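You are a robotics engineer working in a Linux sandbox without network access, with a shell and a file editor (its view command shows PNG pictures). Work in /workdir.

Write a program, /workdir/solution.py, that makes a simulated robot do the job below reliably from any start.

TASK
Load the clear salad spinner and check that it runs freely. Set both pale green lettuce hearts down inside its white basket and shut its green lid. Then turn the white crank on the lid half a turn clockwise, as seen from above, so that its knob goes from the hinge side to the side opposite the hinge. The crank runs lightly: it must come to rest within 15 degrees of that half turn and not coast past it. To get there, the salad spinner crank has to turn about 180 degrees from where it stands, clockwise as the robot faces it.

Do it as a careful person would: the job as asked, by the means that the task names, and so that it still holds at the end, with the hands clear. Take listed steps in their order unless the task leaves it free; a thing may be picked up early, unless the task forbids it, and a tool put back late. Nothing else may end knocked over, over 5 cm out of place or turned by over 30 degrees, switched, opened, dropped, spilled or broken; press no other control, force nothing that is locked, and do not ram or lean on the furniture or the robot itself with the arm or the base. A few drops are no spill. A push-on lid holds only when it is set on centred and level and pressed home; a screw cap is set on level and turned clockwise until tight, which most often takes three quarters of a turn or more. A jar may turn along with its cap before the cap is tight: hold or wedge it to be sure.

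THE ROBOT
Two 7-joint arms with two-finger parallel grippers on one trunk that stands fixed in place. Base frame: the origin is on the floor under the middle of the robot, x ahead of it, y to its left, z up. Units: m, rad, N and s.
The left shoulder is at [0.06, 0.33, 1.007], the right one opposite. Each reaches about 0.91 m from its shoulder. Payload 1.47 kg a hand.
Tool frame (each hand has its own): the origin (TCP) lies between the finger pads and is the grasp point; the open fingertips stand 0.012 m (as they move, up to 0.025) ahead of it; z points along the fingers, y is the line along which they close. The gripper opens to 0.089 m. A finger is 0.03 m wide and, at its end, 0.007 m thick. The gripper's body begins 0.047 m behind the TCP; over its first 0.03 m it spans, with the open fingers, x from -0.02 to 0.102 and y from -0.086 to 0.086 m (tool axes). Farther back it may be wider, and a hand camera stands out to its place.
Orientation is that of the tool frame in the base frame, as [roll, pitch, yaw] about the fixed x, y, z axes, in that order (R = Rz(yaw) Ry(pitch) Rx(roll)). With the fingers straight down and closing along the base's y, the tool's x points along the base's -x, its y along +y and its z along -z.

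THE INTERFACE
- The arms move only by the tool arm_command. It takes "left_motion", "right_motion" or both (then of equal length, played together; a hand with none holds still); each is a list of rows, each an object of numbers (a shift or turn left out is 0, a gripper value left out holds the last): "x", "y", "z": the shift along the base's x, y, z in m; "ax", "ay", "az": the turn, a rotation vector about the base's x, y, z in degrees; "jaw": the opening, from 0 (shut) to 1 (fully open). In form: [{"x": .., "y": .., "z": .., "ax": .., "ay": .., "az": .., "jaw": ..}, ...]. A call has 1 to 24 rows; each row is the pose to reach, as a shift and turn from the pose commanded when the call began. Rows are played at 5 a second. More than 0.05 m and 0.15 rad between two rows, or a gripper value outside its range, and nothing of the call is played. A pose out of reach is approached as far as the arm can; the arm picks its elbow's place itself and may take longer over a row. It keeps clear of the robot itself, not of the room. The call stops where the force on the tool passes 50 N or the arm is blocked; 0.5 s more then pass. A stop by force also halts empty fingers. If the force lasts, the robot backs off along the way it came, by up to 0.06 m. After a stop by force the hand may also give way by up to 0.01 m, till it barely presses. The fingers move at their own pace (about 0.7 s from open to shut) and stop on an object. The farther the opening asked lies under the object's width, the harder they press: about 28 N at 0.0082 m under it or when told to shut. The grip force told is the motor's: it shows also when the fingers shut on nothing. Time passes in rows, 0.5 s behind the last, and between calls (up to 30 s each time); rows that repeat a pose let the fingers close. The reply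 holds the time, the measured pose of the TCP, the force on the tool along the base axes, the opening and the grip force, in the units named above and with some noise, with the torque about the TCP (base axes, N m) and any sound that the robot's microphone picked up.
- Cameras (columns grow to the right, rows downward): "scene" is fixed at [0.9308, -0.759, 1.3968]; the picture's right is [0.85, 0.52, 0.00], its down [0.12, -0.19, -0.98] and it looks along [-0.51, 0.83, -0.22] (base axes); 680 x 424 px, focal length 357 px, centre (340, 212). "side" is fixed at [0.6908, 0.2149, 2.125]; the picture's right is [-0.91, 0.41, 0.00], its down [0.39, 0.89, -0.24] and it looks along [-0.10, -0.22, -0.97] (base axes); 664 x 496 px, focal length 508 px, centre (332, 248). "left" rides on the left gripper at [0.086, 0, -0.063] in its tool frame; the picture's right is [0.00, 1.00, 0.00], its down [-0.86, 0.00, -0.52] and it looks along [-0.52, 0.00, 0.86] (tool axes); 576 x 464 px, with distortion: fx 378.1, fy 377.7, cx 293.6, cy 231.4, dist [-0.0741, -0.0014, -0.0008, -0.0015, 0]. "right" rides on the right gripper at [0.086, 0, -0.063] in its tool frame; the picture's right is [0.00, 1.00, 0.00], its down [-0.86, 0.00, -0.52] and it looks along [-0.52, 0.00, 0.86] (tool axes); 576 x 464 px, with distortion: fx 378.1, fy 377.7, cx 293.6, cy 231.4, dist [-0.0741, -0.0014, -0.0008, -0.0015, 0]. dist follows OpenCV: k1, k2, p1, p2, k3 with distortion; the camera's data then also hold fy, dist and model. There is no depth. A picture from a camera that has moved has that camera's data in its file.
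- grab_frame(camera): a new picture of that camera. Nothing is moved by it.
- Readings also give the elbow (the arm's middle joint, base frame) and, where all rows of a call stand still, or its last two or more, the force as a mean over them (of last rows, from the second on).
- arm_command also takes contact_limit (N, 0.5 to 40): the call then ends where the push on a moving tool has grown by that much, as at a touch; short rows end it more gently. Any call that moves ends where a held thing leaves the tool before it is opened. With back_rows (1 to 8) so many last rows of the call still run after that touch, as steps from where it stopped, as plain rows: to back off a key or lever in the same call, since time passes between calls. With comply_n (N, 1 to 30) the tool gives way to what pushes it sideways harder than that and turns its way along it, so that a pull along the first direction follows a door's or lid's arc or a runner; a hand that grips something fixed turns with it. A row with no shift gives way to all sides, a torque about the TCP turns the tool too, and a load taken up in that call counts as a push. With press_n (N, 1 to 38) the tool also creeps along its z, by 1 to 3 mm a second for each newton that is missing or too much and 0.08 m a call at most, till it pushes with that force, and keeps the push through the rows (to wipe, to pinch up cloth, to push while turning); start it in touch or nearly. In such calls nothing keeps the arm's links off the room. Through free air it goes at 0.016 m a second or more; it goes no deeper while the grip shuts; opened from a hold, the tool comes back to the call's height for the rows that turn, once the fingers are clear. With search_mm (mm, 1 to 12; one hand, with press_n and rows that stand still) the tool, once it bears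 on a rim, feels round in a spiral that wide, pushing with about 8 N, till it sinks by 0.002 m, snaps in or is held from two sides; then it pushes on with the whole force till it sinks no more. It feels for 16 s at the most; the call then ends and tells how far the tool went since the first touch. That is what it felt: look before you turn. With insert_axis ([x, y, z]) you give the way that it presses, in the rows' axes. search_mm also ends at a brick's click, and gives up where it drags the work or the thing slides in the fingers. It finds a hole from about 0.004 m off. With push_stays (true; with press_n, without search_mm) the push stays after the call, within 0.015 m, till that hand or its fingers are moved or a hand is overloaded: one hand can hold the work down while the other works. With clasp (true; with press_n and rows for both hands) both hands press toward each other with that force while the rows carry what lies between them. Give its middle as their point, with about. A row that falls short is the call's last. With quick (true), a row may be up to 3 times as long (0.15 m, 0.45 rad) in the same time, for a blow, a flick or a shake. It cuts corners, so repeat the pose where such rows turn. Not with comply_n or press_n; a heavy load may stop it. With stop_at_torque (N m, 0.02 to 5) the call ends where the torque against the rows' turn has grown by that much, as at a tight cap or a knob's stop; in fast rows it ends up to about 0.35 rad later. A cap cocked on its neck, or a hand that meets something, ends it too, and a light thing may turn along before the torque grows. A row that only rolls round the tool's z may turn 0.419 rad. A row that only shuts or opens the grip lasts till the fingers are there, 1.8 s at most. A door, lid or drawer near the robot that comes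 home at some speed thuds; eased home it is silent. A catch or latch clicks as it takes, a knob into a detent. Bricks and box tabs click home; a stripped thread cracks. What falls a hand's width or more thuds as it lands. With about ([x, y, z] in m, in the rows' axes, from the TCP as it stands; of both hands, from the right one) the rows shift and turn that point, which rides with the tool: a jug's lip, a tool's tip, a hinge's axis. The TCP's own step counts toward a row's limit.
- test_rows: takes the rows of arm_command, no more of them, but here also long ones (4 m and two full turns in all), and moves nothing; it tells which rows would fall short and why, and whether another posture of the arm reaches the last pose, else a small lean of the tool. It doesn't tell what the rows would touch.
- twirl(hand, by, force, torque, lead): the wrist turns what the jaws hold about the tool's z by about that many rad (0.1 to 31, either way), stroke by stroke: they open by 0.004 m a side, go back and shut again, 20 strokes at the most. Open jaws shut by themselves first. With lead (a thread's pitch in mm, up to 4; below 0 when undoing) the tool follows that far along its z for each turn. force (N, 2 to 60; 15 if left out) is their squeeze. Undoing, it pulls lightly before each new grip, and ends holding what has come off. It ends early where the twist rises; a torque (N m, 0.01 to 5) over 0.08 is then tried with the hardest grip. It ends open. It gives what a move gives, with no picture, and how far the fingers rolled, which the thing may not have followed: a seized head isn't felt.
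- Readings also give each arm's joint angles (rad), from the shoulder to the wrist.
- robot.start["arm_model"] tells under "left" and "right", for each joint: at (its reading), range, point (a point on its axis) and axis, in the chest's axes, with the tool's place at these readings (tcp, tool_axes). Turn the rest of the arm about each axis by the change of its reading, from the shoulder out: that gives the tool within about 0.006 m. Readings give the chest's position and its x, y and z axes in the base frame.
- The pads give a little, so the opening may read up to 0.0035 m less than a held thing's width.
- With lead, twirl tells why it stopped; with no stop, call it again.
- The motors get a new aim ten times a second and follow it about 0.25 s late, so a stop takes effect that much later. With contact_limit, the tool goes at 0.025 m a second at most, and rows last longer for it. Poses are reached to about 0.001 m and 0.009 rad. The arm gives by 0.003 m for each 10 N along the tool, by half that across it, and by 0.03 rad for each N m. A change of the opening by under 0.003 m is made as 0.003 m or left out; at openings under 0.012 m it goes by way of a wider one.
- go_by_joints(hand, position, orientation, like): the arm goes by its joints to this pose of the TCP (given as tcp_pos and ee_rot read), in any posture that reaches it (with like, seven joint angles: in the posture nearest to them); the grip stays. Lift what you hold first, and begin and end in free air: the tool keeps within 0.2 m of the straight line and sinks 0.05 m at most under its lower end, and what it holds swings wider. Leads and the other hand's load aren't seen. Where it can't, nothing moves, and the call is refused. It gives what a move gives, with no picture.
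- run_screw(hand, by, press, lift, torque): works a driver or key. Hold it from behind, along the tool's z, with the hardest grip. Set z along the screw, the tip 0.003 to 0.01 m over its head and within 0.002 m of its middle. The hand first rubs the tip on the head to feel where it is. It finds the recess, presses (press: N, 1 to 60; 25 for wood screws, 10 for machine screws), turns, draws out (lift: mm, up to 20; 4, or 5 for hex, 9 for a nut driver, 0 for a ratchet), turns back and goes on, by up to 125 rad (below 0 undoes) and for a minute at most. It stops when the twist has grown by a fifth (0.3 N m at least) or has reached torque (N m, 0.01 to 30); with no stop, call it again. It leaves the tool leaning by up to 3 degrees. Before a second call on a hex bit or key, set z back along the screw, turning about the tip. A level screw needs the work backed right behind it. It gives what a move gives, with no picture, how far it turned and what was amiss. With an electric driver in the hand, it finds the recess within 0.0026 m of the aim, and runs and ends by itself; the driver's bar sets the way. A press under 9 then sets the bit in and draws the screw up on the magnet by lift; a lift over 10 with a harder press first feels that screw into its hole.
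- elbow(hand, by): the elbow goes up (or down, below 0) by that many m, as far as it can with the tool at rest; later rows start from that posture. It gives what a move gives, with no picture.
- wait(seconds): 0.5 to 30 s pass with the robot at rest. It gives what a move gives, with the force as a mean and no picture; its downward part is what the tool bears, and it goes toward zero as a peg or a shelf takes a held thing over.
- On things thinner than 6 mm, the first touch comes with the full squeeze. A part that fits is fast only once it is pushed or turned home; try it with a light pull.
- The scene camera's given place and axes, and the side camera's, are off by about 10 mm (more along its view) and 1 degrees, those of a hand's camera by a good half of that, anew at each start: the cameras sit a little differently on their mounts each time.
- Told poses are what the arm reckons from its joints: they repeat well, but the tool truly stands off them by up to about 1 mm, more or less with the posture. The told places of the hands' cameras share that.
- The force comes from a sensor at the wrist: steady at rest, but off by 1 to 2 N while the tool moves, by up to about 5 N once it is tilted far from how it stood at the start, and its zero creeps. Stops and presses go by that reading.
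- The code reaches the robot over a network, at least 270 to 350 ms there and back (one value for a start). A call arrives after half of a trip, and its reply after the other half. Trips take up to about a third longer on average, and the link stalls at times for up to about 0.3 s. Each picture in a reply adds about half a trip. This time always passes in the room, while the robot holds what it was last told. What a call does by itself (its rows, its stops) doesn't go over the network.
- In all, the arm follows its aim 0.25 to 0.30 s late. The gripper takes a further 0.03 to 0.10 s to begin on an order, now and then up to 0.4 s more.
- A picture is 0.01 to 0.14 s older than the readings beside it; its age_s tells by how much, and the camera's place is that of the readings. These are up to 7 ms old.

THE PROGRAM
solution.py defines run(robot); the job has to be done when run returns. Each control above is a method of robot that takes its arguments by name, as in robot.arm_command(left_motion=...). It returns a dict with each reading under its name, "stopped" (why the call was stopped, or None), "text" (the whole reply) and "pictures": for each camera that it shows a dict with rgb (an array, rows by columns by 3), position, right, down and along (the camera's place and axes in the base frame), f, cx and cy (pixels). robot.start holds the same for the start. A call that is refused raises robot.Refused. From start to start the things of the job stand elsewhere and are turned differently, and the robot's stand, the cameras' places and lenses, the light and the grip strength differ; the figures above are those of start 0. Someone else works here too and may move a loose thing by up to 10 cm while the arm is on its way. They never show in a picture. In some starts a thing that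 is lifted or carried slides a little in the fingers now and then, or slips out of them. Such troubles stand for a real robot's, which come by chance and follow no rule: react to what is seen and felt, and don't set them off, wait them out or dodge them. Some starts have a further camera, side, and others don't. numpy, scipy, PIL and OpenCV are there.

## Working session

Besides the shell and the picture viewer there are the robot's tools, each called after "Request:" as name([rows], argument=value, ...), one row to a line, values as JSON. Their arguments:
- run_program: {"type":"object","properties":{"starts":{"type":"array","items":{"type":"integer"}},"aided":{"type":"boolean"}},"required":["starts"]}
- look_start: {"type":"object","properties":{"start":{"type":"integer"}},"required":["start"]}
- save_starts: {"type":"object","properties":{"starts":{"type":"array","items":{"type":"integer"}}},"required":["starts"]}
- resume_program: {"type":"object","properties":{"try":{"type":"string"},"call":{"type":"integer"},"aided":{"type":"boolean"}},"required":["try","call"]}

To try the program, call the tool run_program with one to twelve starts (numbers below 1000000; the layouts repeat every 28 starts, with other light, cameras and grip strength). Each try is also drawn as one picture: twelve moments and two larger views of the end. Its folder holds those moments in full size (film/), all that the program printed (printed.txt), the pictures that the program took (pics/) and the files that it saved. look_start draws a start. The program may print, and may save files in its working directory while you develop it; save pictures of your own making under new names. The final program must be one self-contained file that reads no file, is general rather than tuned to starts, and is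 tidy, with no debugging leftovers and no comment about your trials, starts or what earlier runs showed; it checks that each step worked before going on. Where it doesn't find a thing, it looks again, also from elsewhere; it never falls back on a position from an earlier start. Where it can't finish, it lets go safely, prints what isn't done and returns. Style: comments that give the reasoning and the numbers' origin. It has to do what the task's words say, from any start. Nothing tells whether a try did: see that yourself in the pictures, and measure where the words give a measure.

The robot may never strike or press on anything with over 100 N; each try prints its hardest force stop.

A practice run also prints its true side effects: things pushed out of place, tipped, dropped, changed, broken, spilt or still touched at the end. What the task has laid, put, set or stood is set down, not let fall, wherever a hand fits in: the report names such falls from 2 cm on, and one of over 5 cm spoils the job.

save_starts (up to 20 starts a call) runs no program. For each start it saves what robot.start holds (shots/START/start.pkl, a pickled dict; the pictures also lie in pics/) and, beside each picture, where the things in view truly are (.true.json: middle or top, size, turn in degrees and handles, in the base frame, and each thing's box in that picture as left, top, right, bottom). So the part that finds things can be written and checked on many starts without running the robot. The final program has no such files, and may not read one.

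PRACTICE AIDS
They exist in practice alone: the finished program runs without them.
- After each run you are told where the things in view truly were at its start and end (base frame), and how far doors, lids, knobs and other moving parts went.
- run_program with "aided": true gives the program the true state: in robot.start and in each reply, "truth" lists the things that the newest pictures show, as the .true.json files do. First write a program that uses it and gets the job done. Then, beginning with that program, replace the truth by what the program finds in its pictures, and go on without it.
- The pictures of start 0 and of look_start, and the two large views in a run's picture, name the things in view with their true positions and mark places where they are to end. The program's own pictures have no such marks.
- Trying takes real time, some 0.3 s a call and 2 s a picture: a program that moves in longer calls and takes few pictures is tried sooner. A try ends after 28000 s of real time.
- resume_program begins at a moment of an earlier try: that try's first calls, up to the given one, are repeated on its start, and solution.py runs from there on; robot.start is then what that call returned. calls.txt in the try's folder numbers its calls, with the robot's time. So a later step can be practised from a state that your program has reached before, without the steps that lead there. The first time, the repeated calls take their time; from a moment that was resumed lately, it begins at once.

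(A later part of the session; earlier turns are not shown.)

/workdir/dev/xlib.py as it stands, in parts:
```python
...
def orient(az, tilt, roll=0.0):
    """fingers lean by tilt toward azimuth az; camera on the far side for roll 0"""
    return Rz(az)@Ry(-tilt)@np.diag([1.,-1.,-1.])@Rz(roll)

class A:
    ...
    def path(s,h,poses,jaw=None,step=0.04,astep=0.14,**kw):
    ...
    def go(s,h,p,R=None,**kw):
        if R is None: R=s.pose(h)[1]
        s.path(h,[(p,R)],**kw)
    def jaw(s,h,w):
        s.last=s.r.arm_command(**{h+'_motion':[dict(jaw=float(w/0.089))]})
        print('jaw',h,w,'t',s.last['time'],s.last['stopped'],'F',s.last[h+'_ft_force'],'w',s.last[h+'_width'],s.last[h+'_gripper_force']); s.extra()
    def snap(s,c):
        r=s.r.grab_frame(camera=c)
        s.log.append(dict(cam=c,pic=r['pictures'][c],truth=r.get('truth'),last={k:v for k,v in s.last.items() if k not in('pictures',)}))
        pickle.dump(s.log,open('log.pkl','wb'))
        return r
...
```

View /workdir/view/m.png

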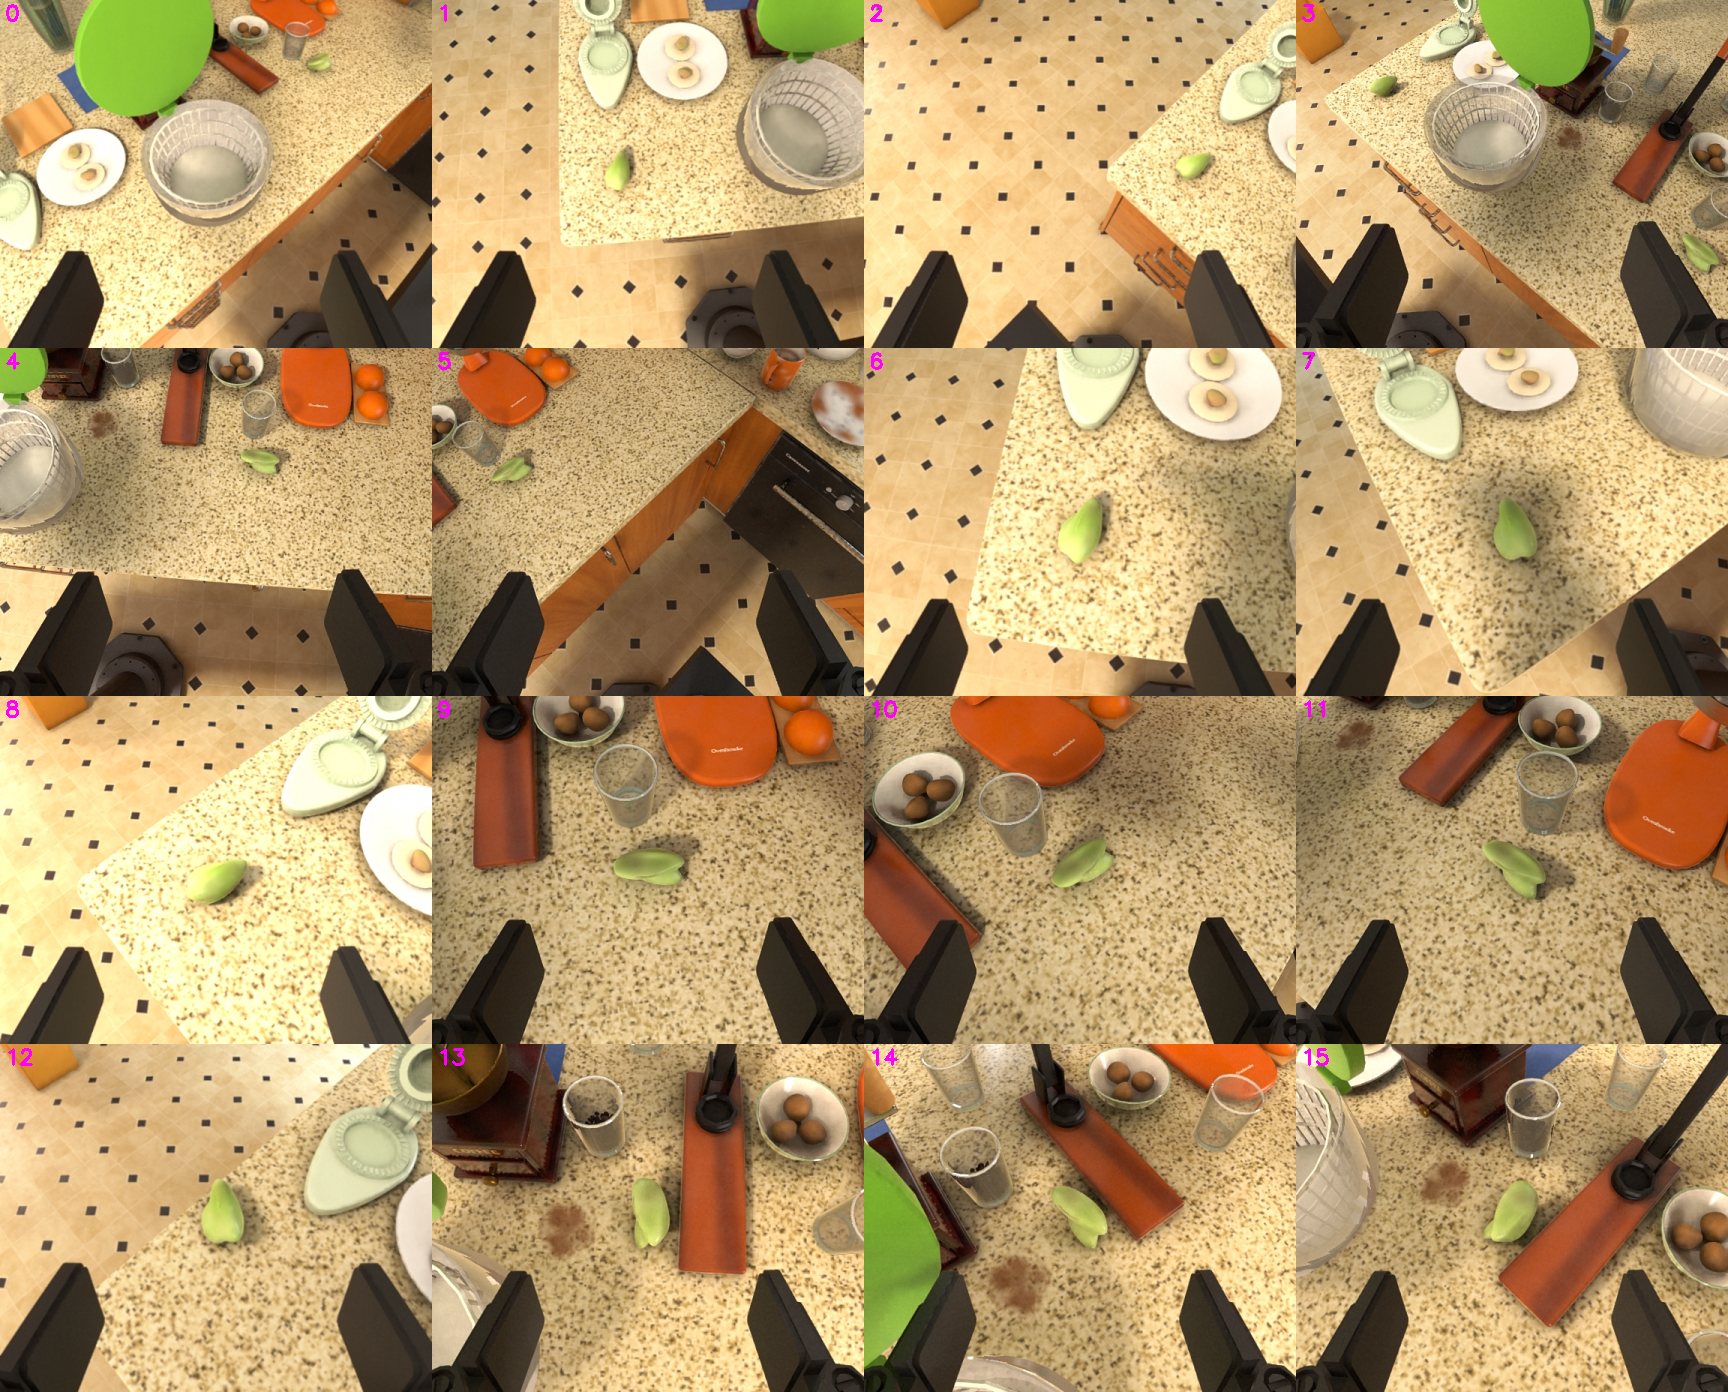

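```bash
cd /workdir && ls -la . dev runs && cat dev/xlib.py dev/cam.py dev/montage.py dev/runmont.py
```

```text
.:
total 36
drwxr-xr-x  8 agent agent 4096 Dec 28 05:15 .
drwxr-xr-x 22 root  root  4096 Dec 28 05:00 ..
drwxr-xr-x  3 agent agent 4096 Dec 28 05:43 dev
drwxr-xr-x  2 agent agent 4096 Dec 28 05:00 pics
drwxr-xr-x 13 agent agent 4096 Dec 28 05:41 runs
drwxr-xr-x 42 agent agent 4096 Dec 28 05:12 shots
-rw-r--r--  1 agent agent 1153 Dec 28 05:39 solution.py
drwxr-xr-x  3 agent agent 4096 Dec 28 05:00 start0
drwxr-xr-x  2 agent agent 4096 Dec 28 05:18 view

dev:
total 40
drwxr-xr-x 3 agent agent 4096 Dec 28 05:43 .
drwxr-xr-x 8 agent agent 4096 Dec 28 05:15 ..
drwxr-xr-x 2 agent agent 4096 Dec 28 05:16 __pycache__
-rw-r--r-- 1 agent agent  952 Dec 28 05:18 cam.py
-rw-r--r-- 1 agent agent  790 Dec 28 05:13 montage.py
-rw-r--r-- 1 agent agent  758 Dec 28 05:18 o1.py
-rw-r--r-- 1 agent agent 1236 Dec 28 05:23 o2.py
-rw-r--r-- 1 agent agent  469 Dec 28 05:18 runmont.py
-rw-r--r-- 1 agent agent 2869 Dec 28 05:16 xlib.py

runs:
total 52
drwxr-xr-x 13 agent agent 4096 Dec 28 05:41 .
drwxr-xr-x  8 agent agent 4096 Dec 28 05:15 ..
drwxr-xr-x  4 agent agent 4096 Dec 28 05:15 003_start0
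drwxr-xr-x  4 agent agent 4096 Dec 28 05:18 004_start0
drwxr-xr-x  4 agent agent 4096 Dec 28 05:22 005_start0
drwxr-xr-x  4 agent agent 4096 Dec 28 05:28 006_start0
drwxr-xr-x  4 agent agent 4096 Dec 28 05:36 007_start0
drwxr-xr-x  4 agent agent 4096 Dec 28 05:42 008_start18
drwxr-xr-x  4 agent agent 4096 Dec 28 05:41 008_start20
drwxr-xr-x  4 agent agent 4096 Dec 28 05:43 008_start25
drwxr-xr-x  4 agent agent 4096 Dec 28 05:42 008_start27
drwxr-xr-x  4 agent agent 4096 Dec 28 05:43 008_start3
drwxr-xr-x  4 agent agent 4096 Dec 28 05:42 008_start8
import numpy as np, time, os, pickle
from scipy.spatial.transform import Rotation as Rot
def Rz(d): return Rot.from_euler('z',d,degrees=True).as_matrix()
def Ry(d): return Rot.from_euler('y',d,degrees=True).as_matrix()
def Rx(d): return Rot.from_euler('x',d,degrees=True).as_matrix()
def orient(az, tilt, roll=0.0):
    """fingers lean by tilt toward azimuth az; camera on the far side for roll 0"""
    return Rz(az)@Ry(-tilt)@np.diag([1.,-1.,-1.])@Rz(roll)

class A:
    def __init__(s,robot):
        s.r=robot; s.last=robot.start; s.cmd={}; s.log=[]
        for h in ('left','right'): s.cmd[h]=s.pose(h)
    def pose(s,h):
        return np.array(s.last[h+'_tcp_pos']), Rot.from_euler('xyz',s.last[h+'_ee_rot']).as_matrix()
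    def path(s,h,poses,jaw=None,step=0.04,astep=0.14,**kw):
        p0,R0=s.pose(h); pa,Ra=p0,R0; pts=[]
        for p,R in poses:
            p=np.array(p,float)
            rv=Rot.from_matrix(R@Ra.T).as_rotvec()
            n=int(max(1,np.ceil(np.linalg.norm(p-pa)/step),np.ceil(np.linalg.norm(rv)/astep)))
            for i in range(1,n+1): pts.append((pa+(p-pa)*i/n,Rot.from_rotvec(rv*i/n).as_matrix()@Ra))
            pa,Ra=p,R
        for k in range(0,len(pts),20):
            p0,R0=s.pose(h); rows=[]
            for p,R in pts[k:k+20]:
                d=p-p0; a=np.degrees(Rot.from_matrix(R@R0.T).as_rotvec())
                row=dict(x=d[0],y=d[1],z=d[2],ax=a[0],ay=a[1],az=a[2])
                if jaw is not None: row['jaw']=jaw
                rows.append({k:float(v) for k,v in row.items()})
            t=time.time()
            s.last=s.r.arm_command(**{h+'_motion':rows},**kw)
            p1,R1=s.pose(h)
            print('go',h,len(rows),'t',s.last['time'],'p',p1,'err',np.round(p1-p,4),np.round(np.degrees(Rot.from_matrix(R1@R.T).magnitude()),2),s.last['stopped'],'F',s.last[h+'_ft_force'],'M',s.last[h+'_moment'],'w',s.last[h+'_width'],s.last[h+'_gripper_force'],'q',s.last[h+'_joint angles'])
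            s.extra()
            if s.last['stopped']: break
    def extra(s):
        for l in s.last['text'].split('\n'):
            if not l.startswith(('time','left_','right_','chest','left joints','right joints')): print('    >>',l)
    def go(s,h,p,R=None,**kw):
        if R is None: R=s.pose(h)[1]
        s.path(h,[(p,R)],**kw)
    def jaw(s,h,w):
        s.last=s.r.arm_command(**{h+'_motion':[dict(jaw=float(w/0.089))]})
        print('jaw',h,w,'t',s.last['time'],s.last['stopped'],'F',s.last[h+'_ft_force'],'w',s.last[h+'_width'],s.last[h+'_gripper_force']); s.extra()
    def snap(s,c):
        r=s.r.grab_frame(camera=c)
        s.log.append(dict(cam=c,pic=r['pictures'][c],truth=r.get('truth'),last={k:v for k,v in s.last.items() if k not in('pictures',)}))
        pickle.dump(s.log,open('log.pkl','wb'))
        return r
    def truth(s,name):
        return [t for t in s.last['truth'] if t['name']==name]
import numpy as np, cv2, pickle
def proj(pic,P):
    P=np.atleast_2d(P)-pic['position']
    x=P@pic['right']; y=P@pic['down']; z=P@pic['along']
    x=x/z;y=y/z
    if 'dist' in pic:
        k1,k2,p1,p2,k3=pic['dist']; r2=np.minimum(x*x+y*y,2.5); s=1+k1*r2+k2*r2**2+k3*r2**3
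        x,y=x*s+2*p1*x*y+p2*(r2+2*x*x), y*s+p1*(r2+2*y*y)+2*p2*x*y
    return np.c_[x*pic['f']+pic['cx'], y*pic.get('fy',pic['f'])+pic['cy']]
def rays(pic,uv):
    uv=np.atleast_2d(np.array(uv,float))
    K=np.array([[pic['f'],0,pic['cx']],[0,pic.get('fy',pic['f']),pic['cy']],[0,0,1]])
    n=cv2.undistortPoints(uv.reshape(-1,1,2),K,np.array(pic.get('dist',np.zeros(5)),float)).reshape(-1,2)
    d=n[:,:1]*pic['right']+n[:,1:]*pic['down']+pic['along']
    return d/np.linalg.norm(d,axis=1,keepdims=True)
def draw(im,pic,P,col,sc=1):
    uv=(proj(pic,P)+0.5)*sc-0.5
    for u in uv:
        if np.all(np.abs(u)<5000): cv2.circle(im,(int(round(u[0])),int(round(u[1]))),1,col,-1)
import pickle, sys, numpy as np, cv2
def load(s): return pickle.load(open(f'/workdir/shots/{s}/start.pkl','rb'))
def mont(imgs, cols, size, labels=None):
    ims=[]
    for i,im in enumerate(imgs):
        im=cv2.resize(im,size,interpolation=cv2.INTER_AREA if im.shape[1]>size[0] else cv2.INTER_CUBIC).copy()
        if labels: cv2.putText(im,str(labels[i]),(5,20),0,0.7,(255,0,255),2)
        ims.append(im)
    while len(ims)%cols: ims.append(np.zeros_like(ims[0]))
    return np.vstack([np.hstack(ims[i:i+cols]) for i in range(0,len(ims),cols)])
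if __name__=='__main__':
    cam=sys.argv[1]; a,b=int(sys.argv[2]),int(sys.argv[3])
    ss=list(range(a,b))
    m=mont([load(s)['pictures'][cam]['rgb'] for s in ss],3,(660,450),ss)
    cv2.imwrite(f'/workdir/view/{cam}_{a}.png',m[...,::-1])
import sys,glob,cv2,os
sys.path.insert(0,'/workdir/dev')
from montage import mont
d=sys.argv[1]; pat=sys.argv[2] if len(sys.argv)>2 else '*'
cols=int(sys.argv[3]) if len(sys.argv)>3 else 3
fs=[f for f in sorted(glob.glob(f'{d}/pics/{pat}.png')) if not os.path.basename(f).startswith('000')]
if len(sys.argv)>4: fs=eval('fs['+sys.argv[4]+']')
m=mont([cv2.imread(f) for f in fs],cols,(576,464),[os.path.basename(f)[:-4] for f in fs])
cv2.imwrite('/workdir/view/m.png',m)
```

```bash
cd /workdir && cat solution.py && ls shots/0 shots/0/pics && cat shots/0/pics/*scene.true.json | head -c 5000
```

```text
import sys; sys.path.insert(0,'/workdir/dev')
from xlib import *
def run(robot):
    a=A(robot)
    for h in ('left','right'): a.log.append(dict(cam=h,pic=robot.start['pictures'][h],truth=robot.start['truth'],last={}))
    for h,s in (('left',1),('right',-1)):
        a.path(h,[((0.33,s*0.33,1.33),orient(-s*90,0))])
        a.path(h,[((0.42,s*0.22,1.36),orient(-s*40,60))]); a.snap(h)
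        a.go(h,(0.45,s*0.36,1.36),orient(-s*5,45)); a.snap(h)
        a.go(h,(0.30,s*0.42,1.36),orient(s*45,50)); a.snap(h)
        a.go(h,(0.33,s*0.33,1.36),orient(0,45))
    tr=robot.start['truth']
    for t in tr:
        if t['name']!='lettuce heart': continue
        c=np.array(t['centre']); B=[np.array(x['top']) for x in tr if 'inside' in x['name']][0]
        h,s=min((('left',1),('right',-1)),key=lambda e:np.hypot(c[0]-0.06,c[1]-0.33*e[1]))
        az=np.degrees(np.arctan2(c[1]-0.33*s,c[0]-0.06))
        for daz,tilt,dist in ((0,45,0.33),(-40,55,0.33),(40,55,0.33)):
            R=orient(az+daz,tilt); look=R@[-0.52,0,0.855]
            p=c-dist*look-R@[0.086,0,-0.063]
            a.go(h,p,R); a.snap(h)
        a.go(h,(0.33,s*0.33,1.36),orient(0,45))
shots/0:
pics
start.pkl

shots/0/pics:
000_left.json
000_left.png
000_left.true.json
000_right.json
000_right.png
000_right.true.json
000_scene.json
000_scene.png
000_scene.true.json
000_side.json
000_side.png
000_side.true.json
{"time_s": 0.0, "things": [{"name": "lettuce heart", "centre": [0.534, 0.386, 0.932], "size": [0.085, 0.05, 0.046], "yaw": -85.0, "tilt": 7, "foot_top_z": [0.904, 0.96], "box": [406, 265, 422, 280]}, {"name": "salad spinner basket inside", "top": [0.65, -0.05, 0.926], "size": [0.15, 0.15], "yaw": -90.0}, {"name": "lettuce heart", "centre": [0.631, -0.226, 0.93], "size": [0.085, 0.05, 0.046], "yaw": 162.0, "tilt": 15, "foot_top_z": [0.901, 0.959], "box": [334, 368, 367, 407]}, {"name": "salad spinner lid", "centre": [0.782, -0.05, 1.172], "handles": [[0.782, -0.05, 1.306]], "moves": "turns", "axis": [0.0, 1.0, 0.0], "pivot": [0.778, -0.05, 1.04], "now": 90.0, "shut_open": [0.0, 100.0], "box": [439, 182, 478, 321]}, {"name": "salad spinner crank", "centre": [0.808, -0.05, 1.137], "handles": [[0.827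, -0.05, 1.108]], "moves": "turns", "axis": [-1.0, 0.0, 0.0], "pivot": [0.793, -0.05, 1.168], "now": -90.0, "shut_open": [0.0, 360.0], "box": [462, 244, 492, 299]}]}
```

View /workdir/start0/pics/000_scene.png

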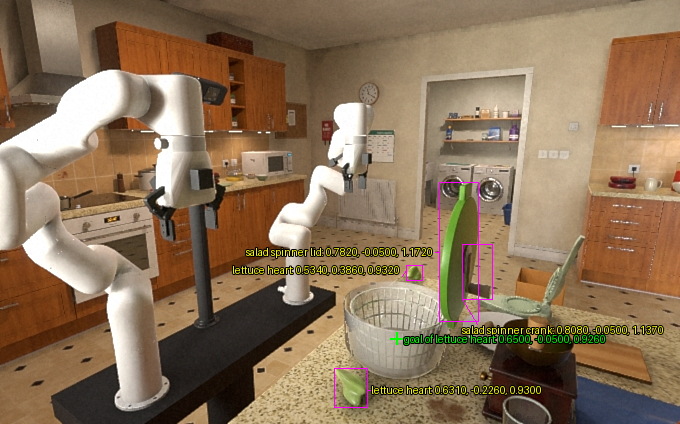

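```bash
cd /workdir && python dev/runmont.py runs/008_start25 '*' 4 ':12' && python -c "
import cv2
m=cv2.imread('view/m.png'); print(m.shape); cv2.imwrite('view/m.png',cv2.resize(m,None,fx=0.73,fy=0.73,interpolation=cv2.INTER_AREA))"
```

```text
(1392, 2304, 3)
```

View /workdir/view/m.png

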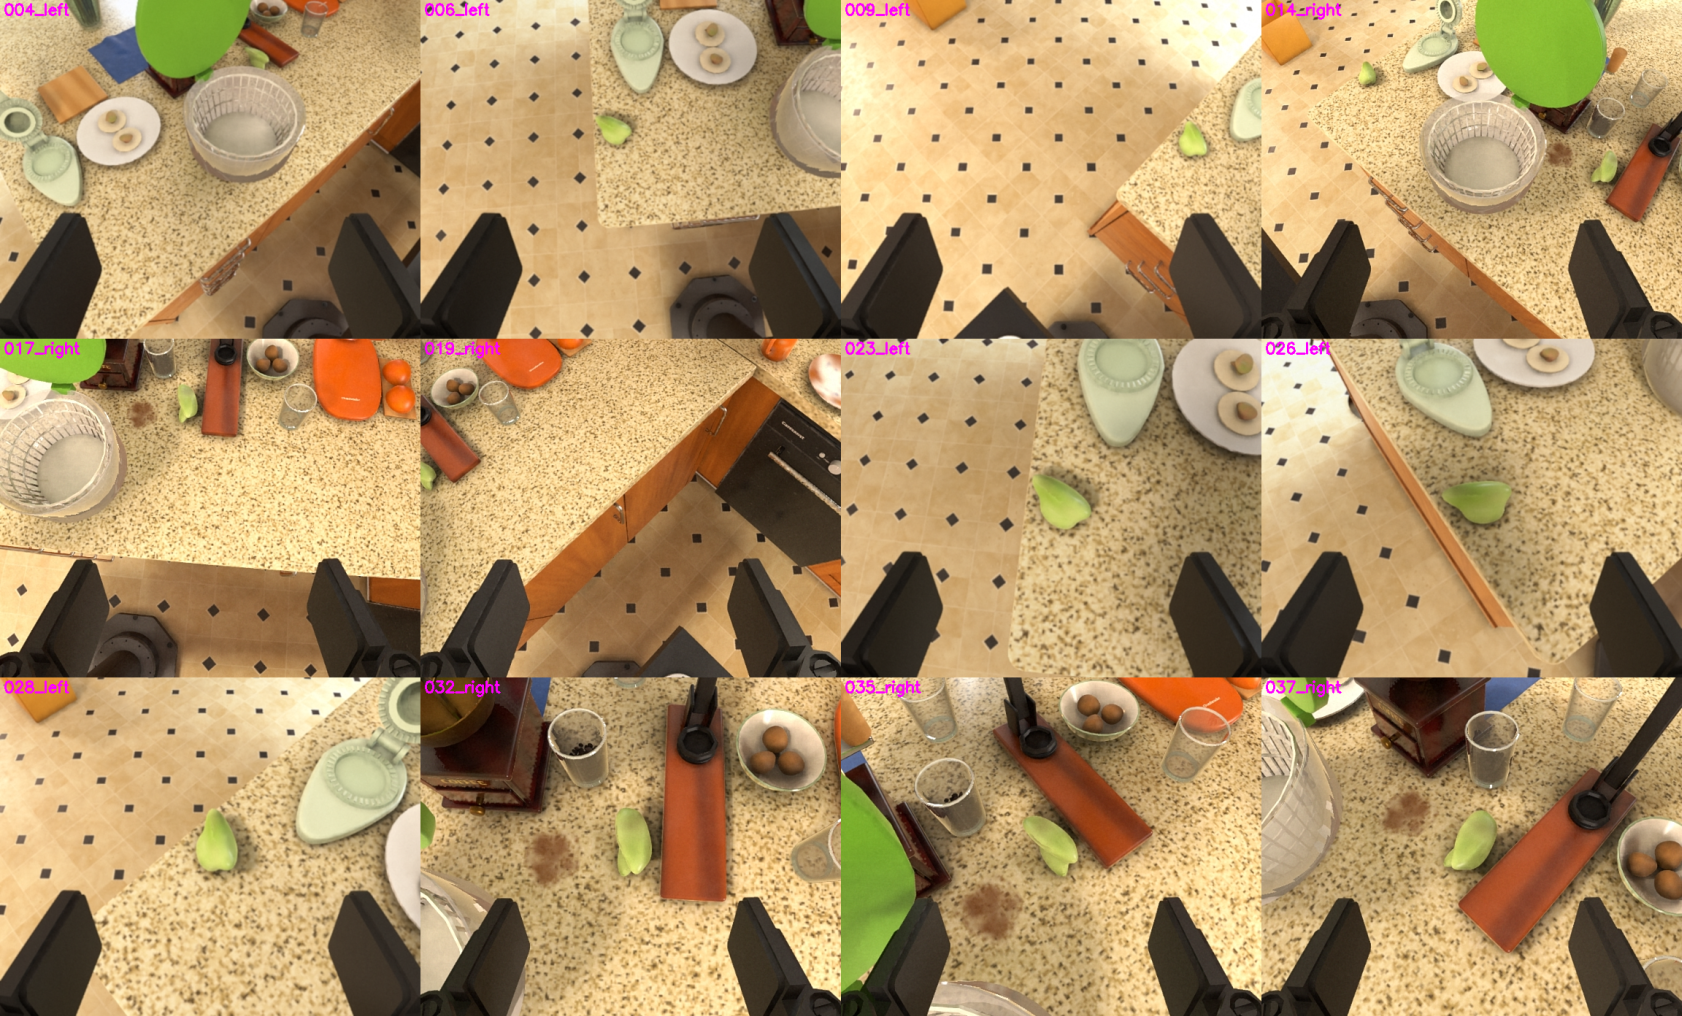

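```bash
cd /workdir && cat runs/007_start0/calls.txt | tail -40; ls runs/007_start0 runs/007_start0/pics; python dev/runmont.py runs/007_start0 '*' 3 '-6:'
```

```text
58 91.5 s wait
59 94.6 s arm_command
60 94.9 s grab_frame
61 97.9 s arm_command
62 98.2 s grab_frame
63 101.6 s arm_command
64 103.4 s wait
65 105.0 s arm_command
66 106.8 s wait
67 108.5 s arm_command
68 110.3 s wait
69 111.9 s arm_command
70 113.7 s wait
71 115.3 s arm_command
72 117.1 s wait
73 118.8 s arm_command
74 120.6 s wait
75 122.2 s arm_command
76 124.0 s wait
77 125.5 s arm_command
78 127.2 s wait
79 128.5 s arm_command
80 130.3 s wait
81 131.8 s arm_command
82 133.6 s wait
83 135.0 s arm_command
84 136.8 s wait
85 138.4 s arm_command
86 140.2 s wait
87 141.8 s arm_command
88 143.0 s arm_command
89 143.3 s grab_frame
90 145.0 s arm_command
91 145.3 s grab_frame
92 147.4 s arm_command
93 147.7 s grab_frame
94 149.7 s arm_command
95 151.5 s arm_command
96 151.8 s grab_frame
97 153.8 s arm_command
runs/007_start0:
calls.txt
film
film.png
log.pkl
pics
printed.txt
solution.py

runs/007_start0/pics:
076_left.json
076_left.png
079_left.json
079_left.png
112_left.json
112_left.png
114_left.json
114_left.png
116_left.json
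116_left.png
120_left.json
120_left.png
```

View /workdir/view/m.png

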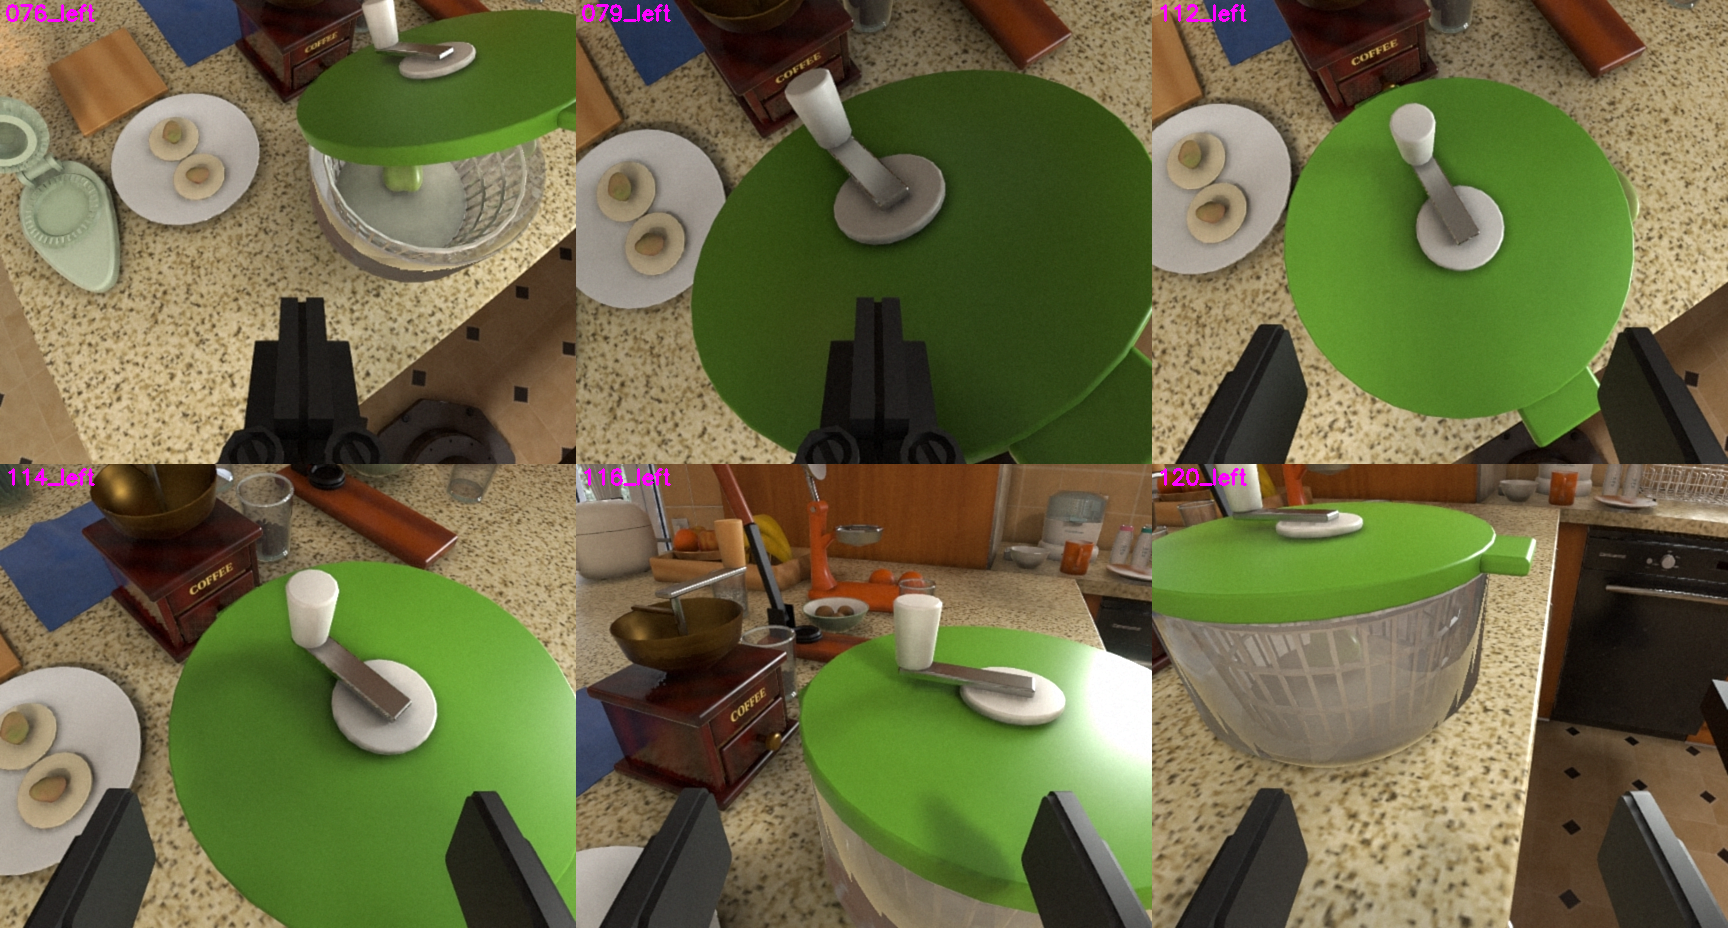

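```bash
cd /workdir && cat > solution.py <<'EOF'
import sys; sys.path.insert(0,'/workdir/dev')
from xlib import *
def lean(az_lean,tilt,az):
    ax=np.array([np.sin(np.radians(az_lean)),-np.cos(np.radians(az_lean)),0])
    return Rot.from_rotvec(ax*np.radians(tilt)).as_matrix()@orient(az,0)
def run(robot):
    a=A(robot)
    def cr(tag):
        r=robot.grab_frame(camera='side')
        c=[t for t in r['truth'] if 'crank' in t['name']]
        b=[t for t in r['truth'] if 'inside' in t['name']]
        print('##',tag,[ (t['now'],t['pivot'],t['handles']) for t in c]); return c
    a.go('left',(0.40,0.33,1.36),orient(0,45))
    c=cr('start')[0]; C=np.array(c['pivot']); K=np.array(c['handles'][0])
    a0=np.degrees(np.arctan2(*(K-C)[[1,0]]))
    def pose(t,z=1.102):
        ang=np.radians(a0-t); p=np.array([C[0]+0.06*np.cos(ang),C[1]+0.06*np.sin(ang),z])
        az=a0+180-t-20+40*t/180
        return p,lean(22,25-12*t/180,az)
    h='right'
    print(a.last[h+'_joint angles'])
    a.path(h,[((0.40,-0.3,1.3),orient(160,0))],jaw=0.5)
    p,R=pose(0)
    a.go(h,p+[0,0,0.06],R); a.snap(h)
    a.go(h,p,R); a.snap(h)
    a.jaw(h,0.030); cr('caged')
    a.path(h,[pose(t) for t in np.arange(5,61,5)]); cr('60'); robot.wait(seconds=2); cr('60 later'); a.snap(h)
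    a.path(h,[pose(t) for t in np.arange(65,121,5)]); cr('120'); a.jaw(h,0.07); cr('opened'); robot.wait(seconds=2); cr('later'); a.jaw(h,0.03); a.snap(h)
    a.path(h,[pose(t) for t in np.arange(122,181,2.5)]); cr('180'); robot.wait(seconds=2); cr('later'); a.snap(h)
    a.jaw(h,0.05); p,R=pose(180); a.go(h,p+[0,0,0.08],R); cr('end'); a.snap(h)
EOF
```

```text
(no output)
```

Request:
resume_program(try="007_start0", call=91, aided=true)

```text
start 0: the program ran to its end; ended at 194 s after 32 calls; force stops 0; side effects: none; picture: runs/009_start0/film.png
truly, at the start (base frame, m): lettuce heart middle [0.534, 0.386, 0.932], turned -85.0 degrees; salad spinner basket inside top [0.65, -0.05, 0.926], turned -90.0 degrees; lettuce heart middle [0.631, -0.226, 0.93], turned 162.0 degrees; salad spinner lid middle [0.782, -0.05, 1.172], turned to 90.0 degrees (shut 0.0, open 100.0); salad spinner crank middle [0.808, -0.05, 1.137], turned to -90.0 degrees (shut 0.0, open 360.0)
truly, at the end (base frame, m): lettuce heart middle [0.68, -0.041, 0.948], turned 9.0 degrees; salad spinner basket inside top [0.648, -0.043, 0.926], turned -52.0 degrees; lettuce heart middle [0.631, -0.226, 0.93], turned 162.0 degrees; salad spinner lid middle [0.644, -0.043, 1.044], turned to -0.0 degrees (shut 0.0, open 100.0); salad spinner crank middle [0.617, -0.048, 1.07], turned to 83.7 degrees (shut 0.0, open 360.0); salad spinner basket middle [0.648, -0.043, 0.958], turned to 684.4 degrees (shut 0.0, open 360.0); salad spinner middle [0.654, -0.043, 0.975], turned -88.0 degrees; coffee mill crank middle [0.93, -0.149, 1.1], turned to 0.0 degrees (shut 0.0, open 360.0); filled dumpling wrapper middle [0.825, 0.15, 0.931], turned -90.0 degrees; coffee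 mill drawer middle [0.911, -0.08, 0.938], slid to 0.0 (shut 0.0, open 0.075); hand coffee mill middle [0.93, -0.08, 0.994], turned -90.0 degrees; blue-sprig dumpling plate middle [0.86, 0.15, 0.919], turned -4.0 degrees; bean glass middle [0.93, -0.206, 0.953], turned -90.0 degrees; filled dumpling wrapper middle [0.895, 0.15, 0.931], turned -90.0 degrees
truly, parts that move: salad spinner lid turns from 0 (shut) to 100 (open) degrees: 90 at the start, -0 to 90 on the way, -0 at the end; salad spinner crank turns from 0 (shut) to 360 (open) degrees: -90 at the start, -93.4 to 83.7 on the way, 83.7 at the end; salad spinner basket turns from 0 (shut) to 360 (open) degrees: 0 at the start, -10.7 to 684.4 on the way, 684.4 at the end; coffee mill drawer slides from 0 (shut) to 75 (open) mm: 0 at the start, 0 to 0 on the way, 0 at the end; coffee mill crank turns from 0 (shut) to 360 (open) degrees: 0 at the start, 0 to 0 on the way, 0 at the end; peninsula top drawer slides from 0 (shut) to 408 (open) mm: 0 at the start, 0 to 0 on the way, 0 at the end; dumpling press lever turns from 0 (shut) to 105 (open) degrees: 105 at the start, 105 to 105 on the way, 105 at the end; nutcracker lever turns from 0 (shut) to 105 (open) degrees: 105 at the start, 105 to 105 on the way, 105 at the end
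 2 t 156.9 p [ 0.7098 -0.0483  1.1022] err [-0.0002  0.0017  0.0002] 0.14 None F [-0.1, -0.8, -0.3] M [0.11, -0.02, 0.05] w 0.0448 0.1 q [0.866, 0.606, -0.742, 1.108, 0.471, 1.129, -2.595]
jaw right 0.03 t 158.8 None F [-2.5, -1.7, 1.2] w 0.0328 17.8
## caged [(-93.4, [0.651, -0.05, 1.055], [[0.71, -0.046, 1.089]]), (0.0, [0.93, -0.08, 1.079], [[0.93, -0.165, 1.112]])]
go right 12 t 163.0 p [ 0.6802 -0.1024  1.1017] err [ 0.0002 -0.0004 -0.0003] 0.45 None F [0.0, -1.7, 2.1] M [-0.26, 0.41, 0.06] w 0.0344 16.4 q [0.988, 0.504, -0.918, 1.292, 0.494, 1.178, -1.873]
## 60 [(-31.2, [0.649, -0.047, 1.055], [[0.682, -0.097, 1.089]]), (0.0, [0.93, -0.08, 1.079], [[0.93, -0.165, 1.112]])]
## 60 later [(-31.7, [0.649, -0.047, 1.055], [[0.682, -0.097, 1.089]]), (0.0, [0.93, -0.08, 1.079], [[0.93, -0.165, 1.112]])]
go right 12 t 170.5 p [ 0.6205 -0.1035  1.1027] err [ 0.0005 -0.0015  0.0007] 1.02 None F [1.2, -3.0, 1.7] M [0.24, 0.14, -0.11] w 0.0308 15.9 q [1.312, 0.374, -1.15, 1.504, 0.408, 1.18, -1.014]
## 120 [(25.9, [0.648, -0.043, 1.055], [[0.624, -0.098, 1.089]]), (0.0, [0.93, -0.08, 1.079], [[0.93, -0.165, 1.112]])]
jaw right 0.07 t 174.0 None F [-0.2, -0.4, -0.2] w 0.07 0.1
## opened [(27.0, [0.648, -0.043, 1.055], [[0.623, -0.098, 1.089]]), (0.0, [0.93, -0.08, 1.079], [[0.93, -0.165, 1.112]])]
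## later [(27.0, [0.648, -0.043, 1.055], [[0.623, -0.098, 1.089]]), (0.0, [0.93, -0.08, 1.079], [[0.93, -0.165, 1.112]])]
jaw right 0.03 t 179.0 None F [-0.6, -0.5, -0.2] w 0.0308 1.8
go right 20 t 184.4 p [ 0.5912 -0.0586  1.1013] err [ 0.0002  0.0023 -0.0007] 0.22 None F [-0.3, -0.5, 0.2] M [0.07, -0.03, 0.03] w 0.03 0.0 q [1.396, 0.471, -1.23, 1.422, 0.487, 1.323, -0.302]
go right 4 t 186.1 p [ 0.5898 -0.0506  1.102 ] err [-0.0002 -0.0001  0.    ] 0.34 None F [-0.2, -0.5, -0.4] M [0.07, -0.05, 0.02] w 0.03 0.4 q [1.396, 0.496, -1.239, 1.398, 0.506, 1.342, -0.162]
## 180 [(83.7, [0.648, -0.043, 1.055], [[0.589, -0.052, 1.089]]), (0.0, [0.93, -0.08, 1.079], [[0.93, -0.165, 1.112]])]
## later [(83.7, [0.648, -0.043, 1.055], [[0.589, -0.052, 1.089]]), (0.0, [0.93, -0.08, 1.079], [[0.93, -0.165, 1.112]])]
jaw right 0.05 t 191.6 None F [0.2, -0.3, -0.2] w 0.05 0.1
go right 2 t 192.9 p [ 0.5902 -0.0495  1.1813] err [ 0.0002  0.0005 -0.0007] 0.15 None F [-0.3, -0.2, 0.0] M [0.04, -0.04, 0.0] w 0.05 0.0 q [1.161, 0.538, -1.143, 1.019, 0.543, 1.618, -0.115]
## end [(83.7, [0.648, -0.043, 1.055], [[0.589, -0.052, 1.089]]), (0.0, [0.93, -0.08, 1.079], [[0.93, -0.165, 1.112]])]
```

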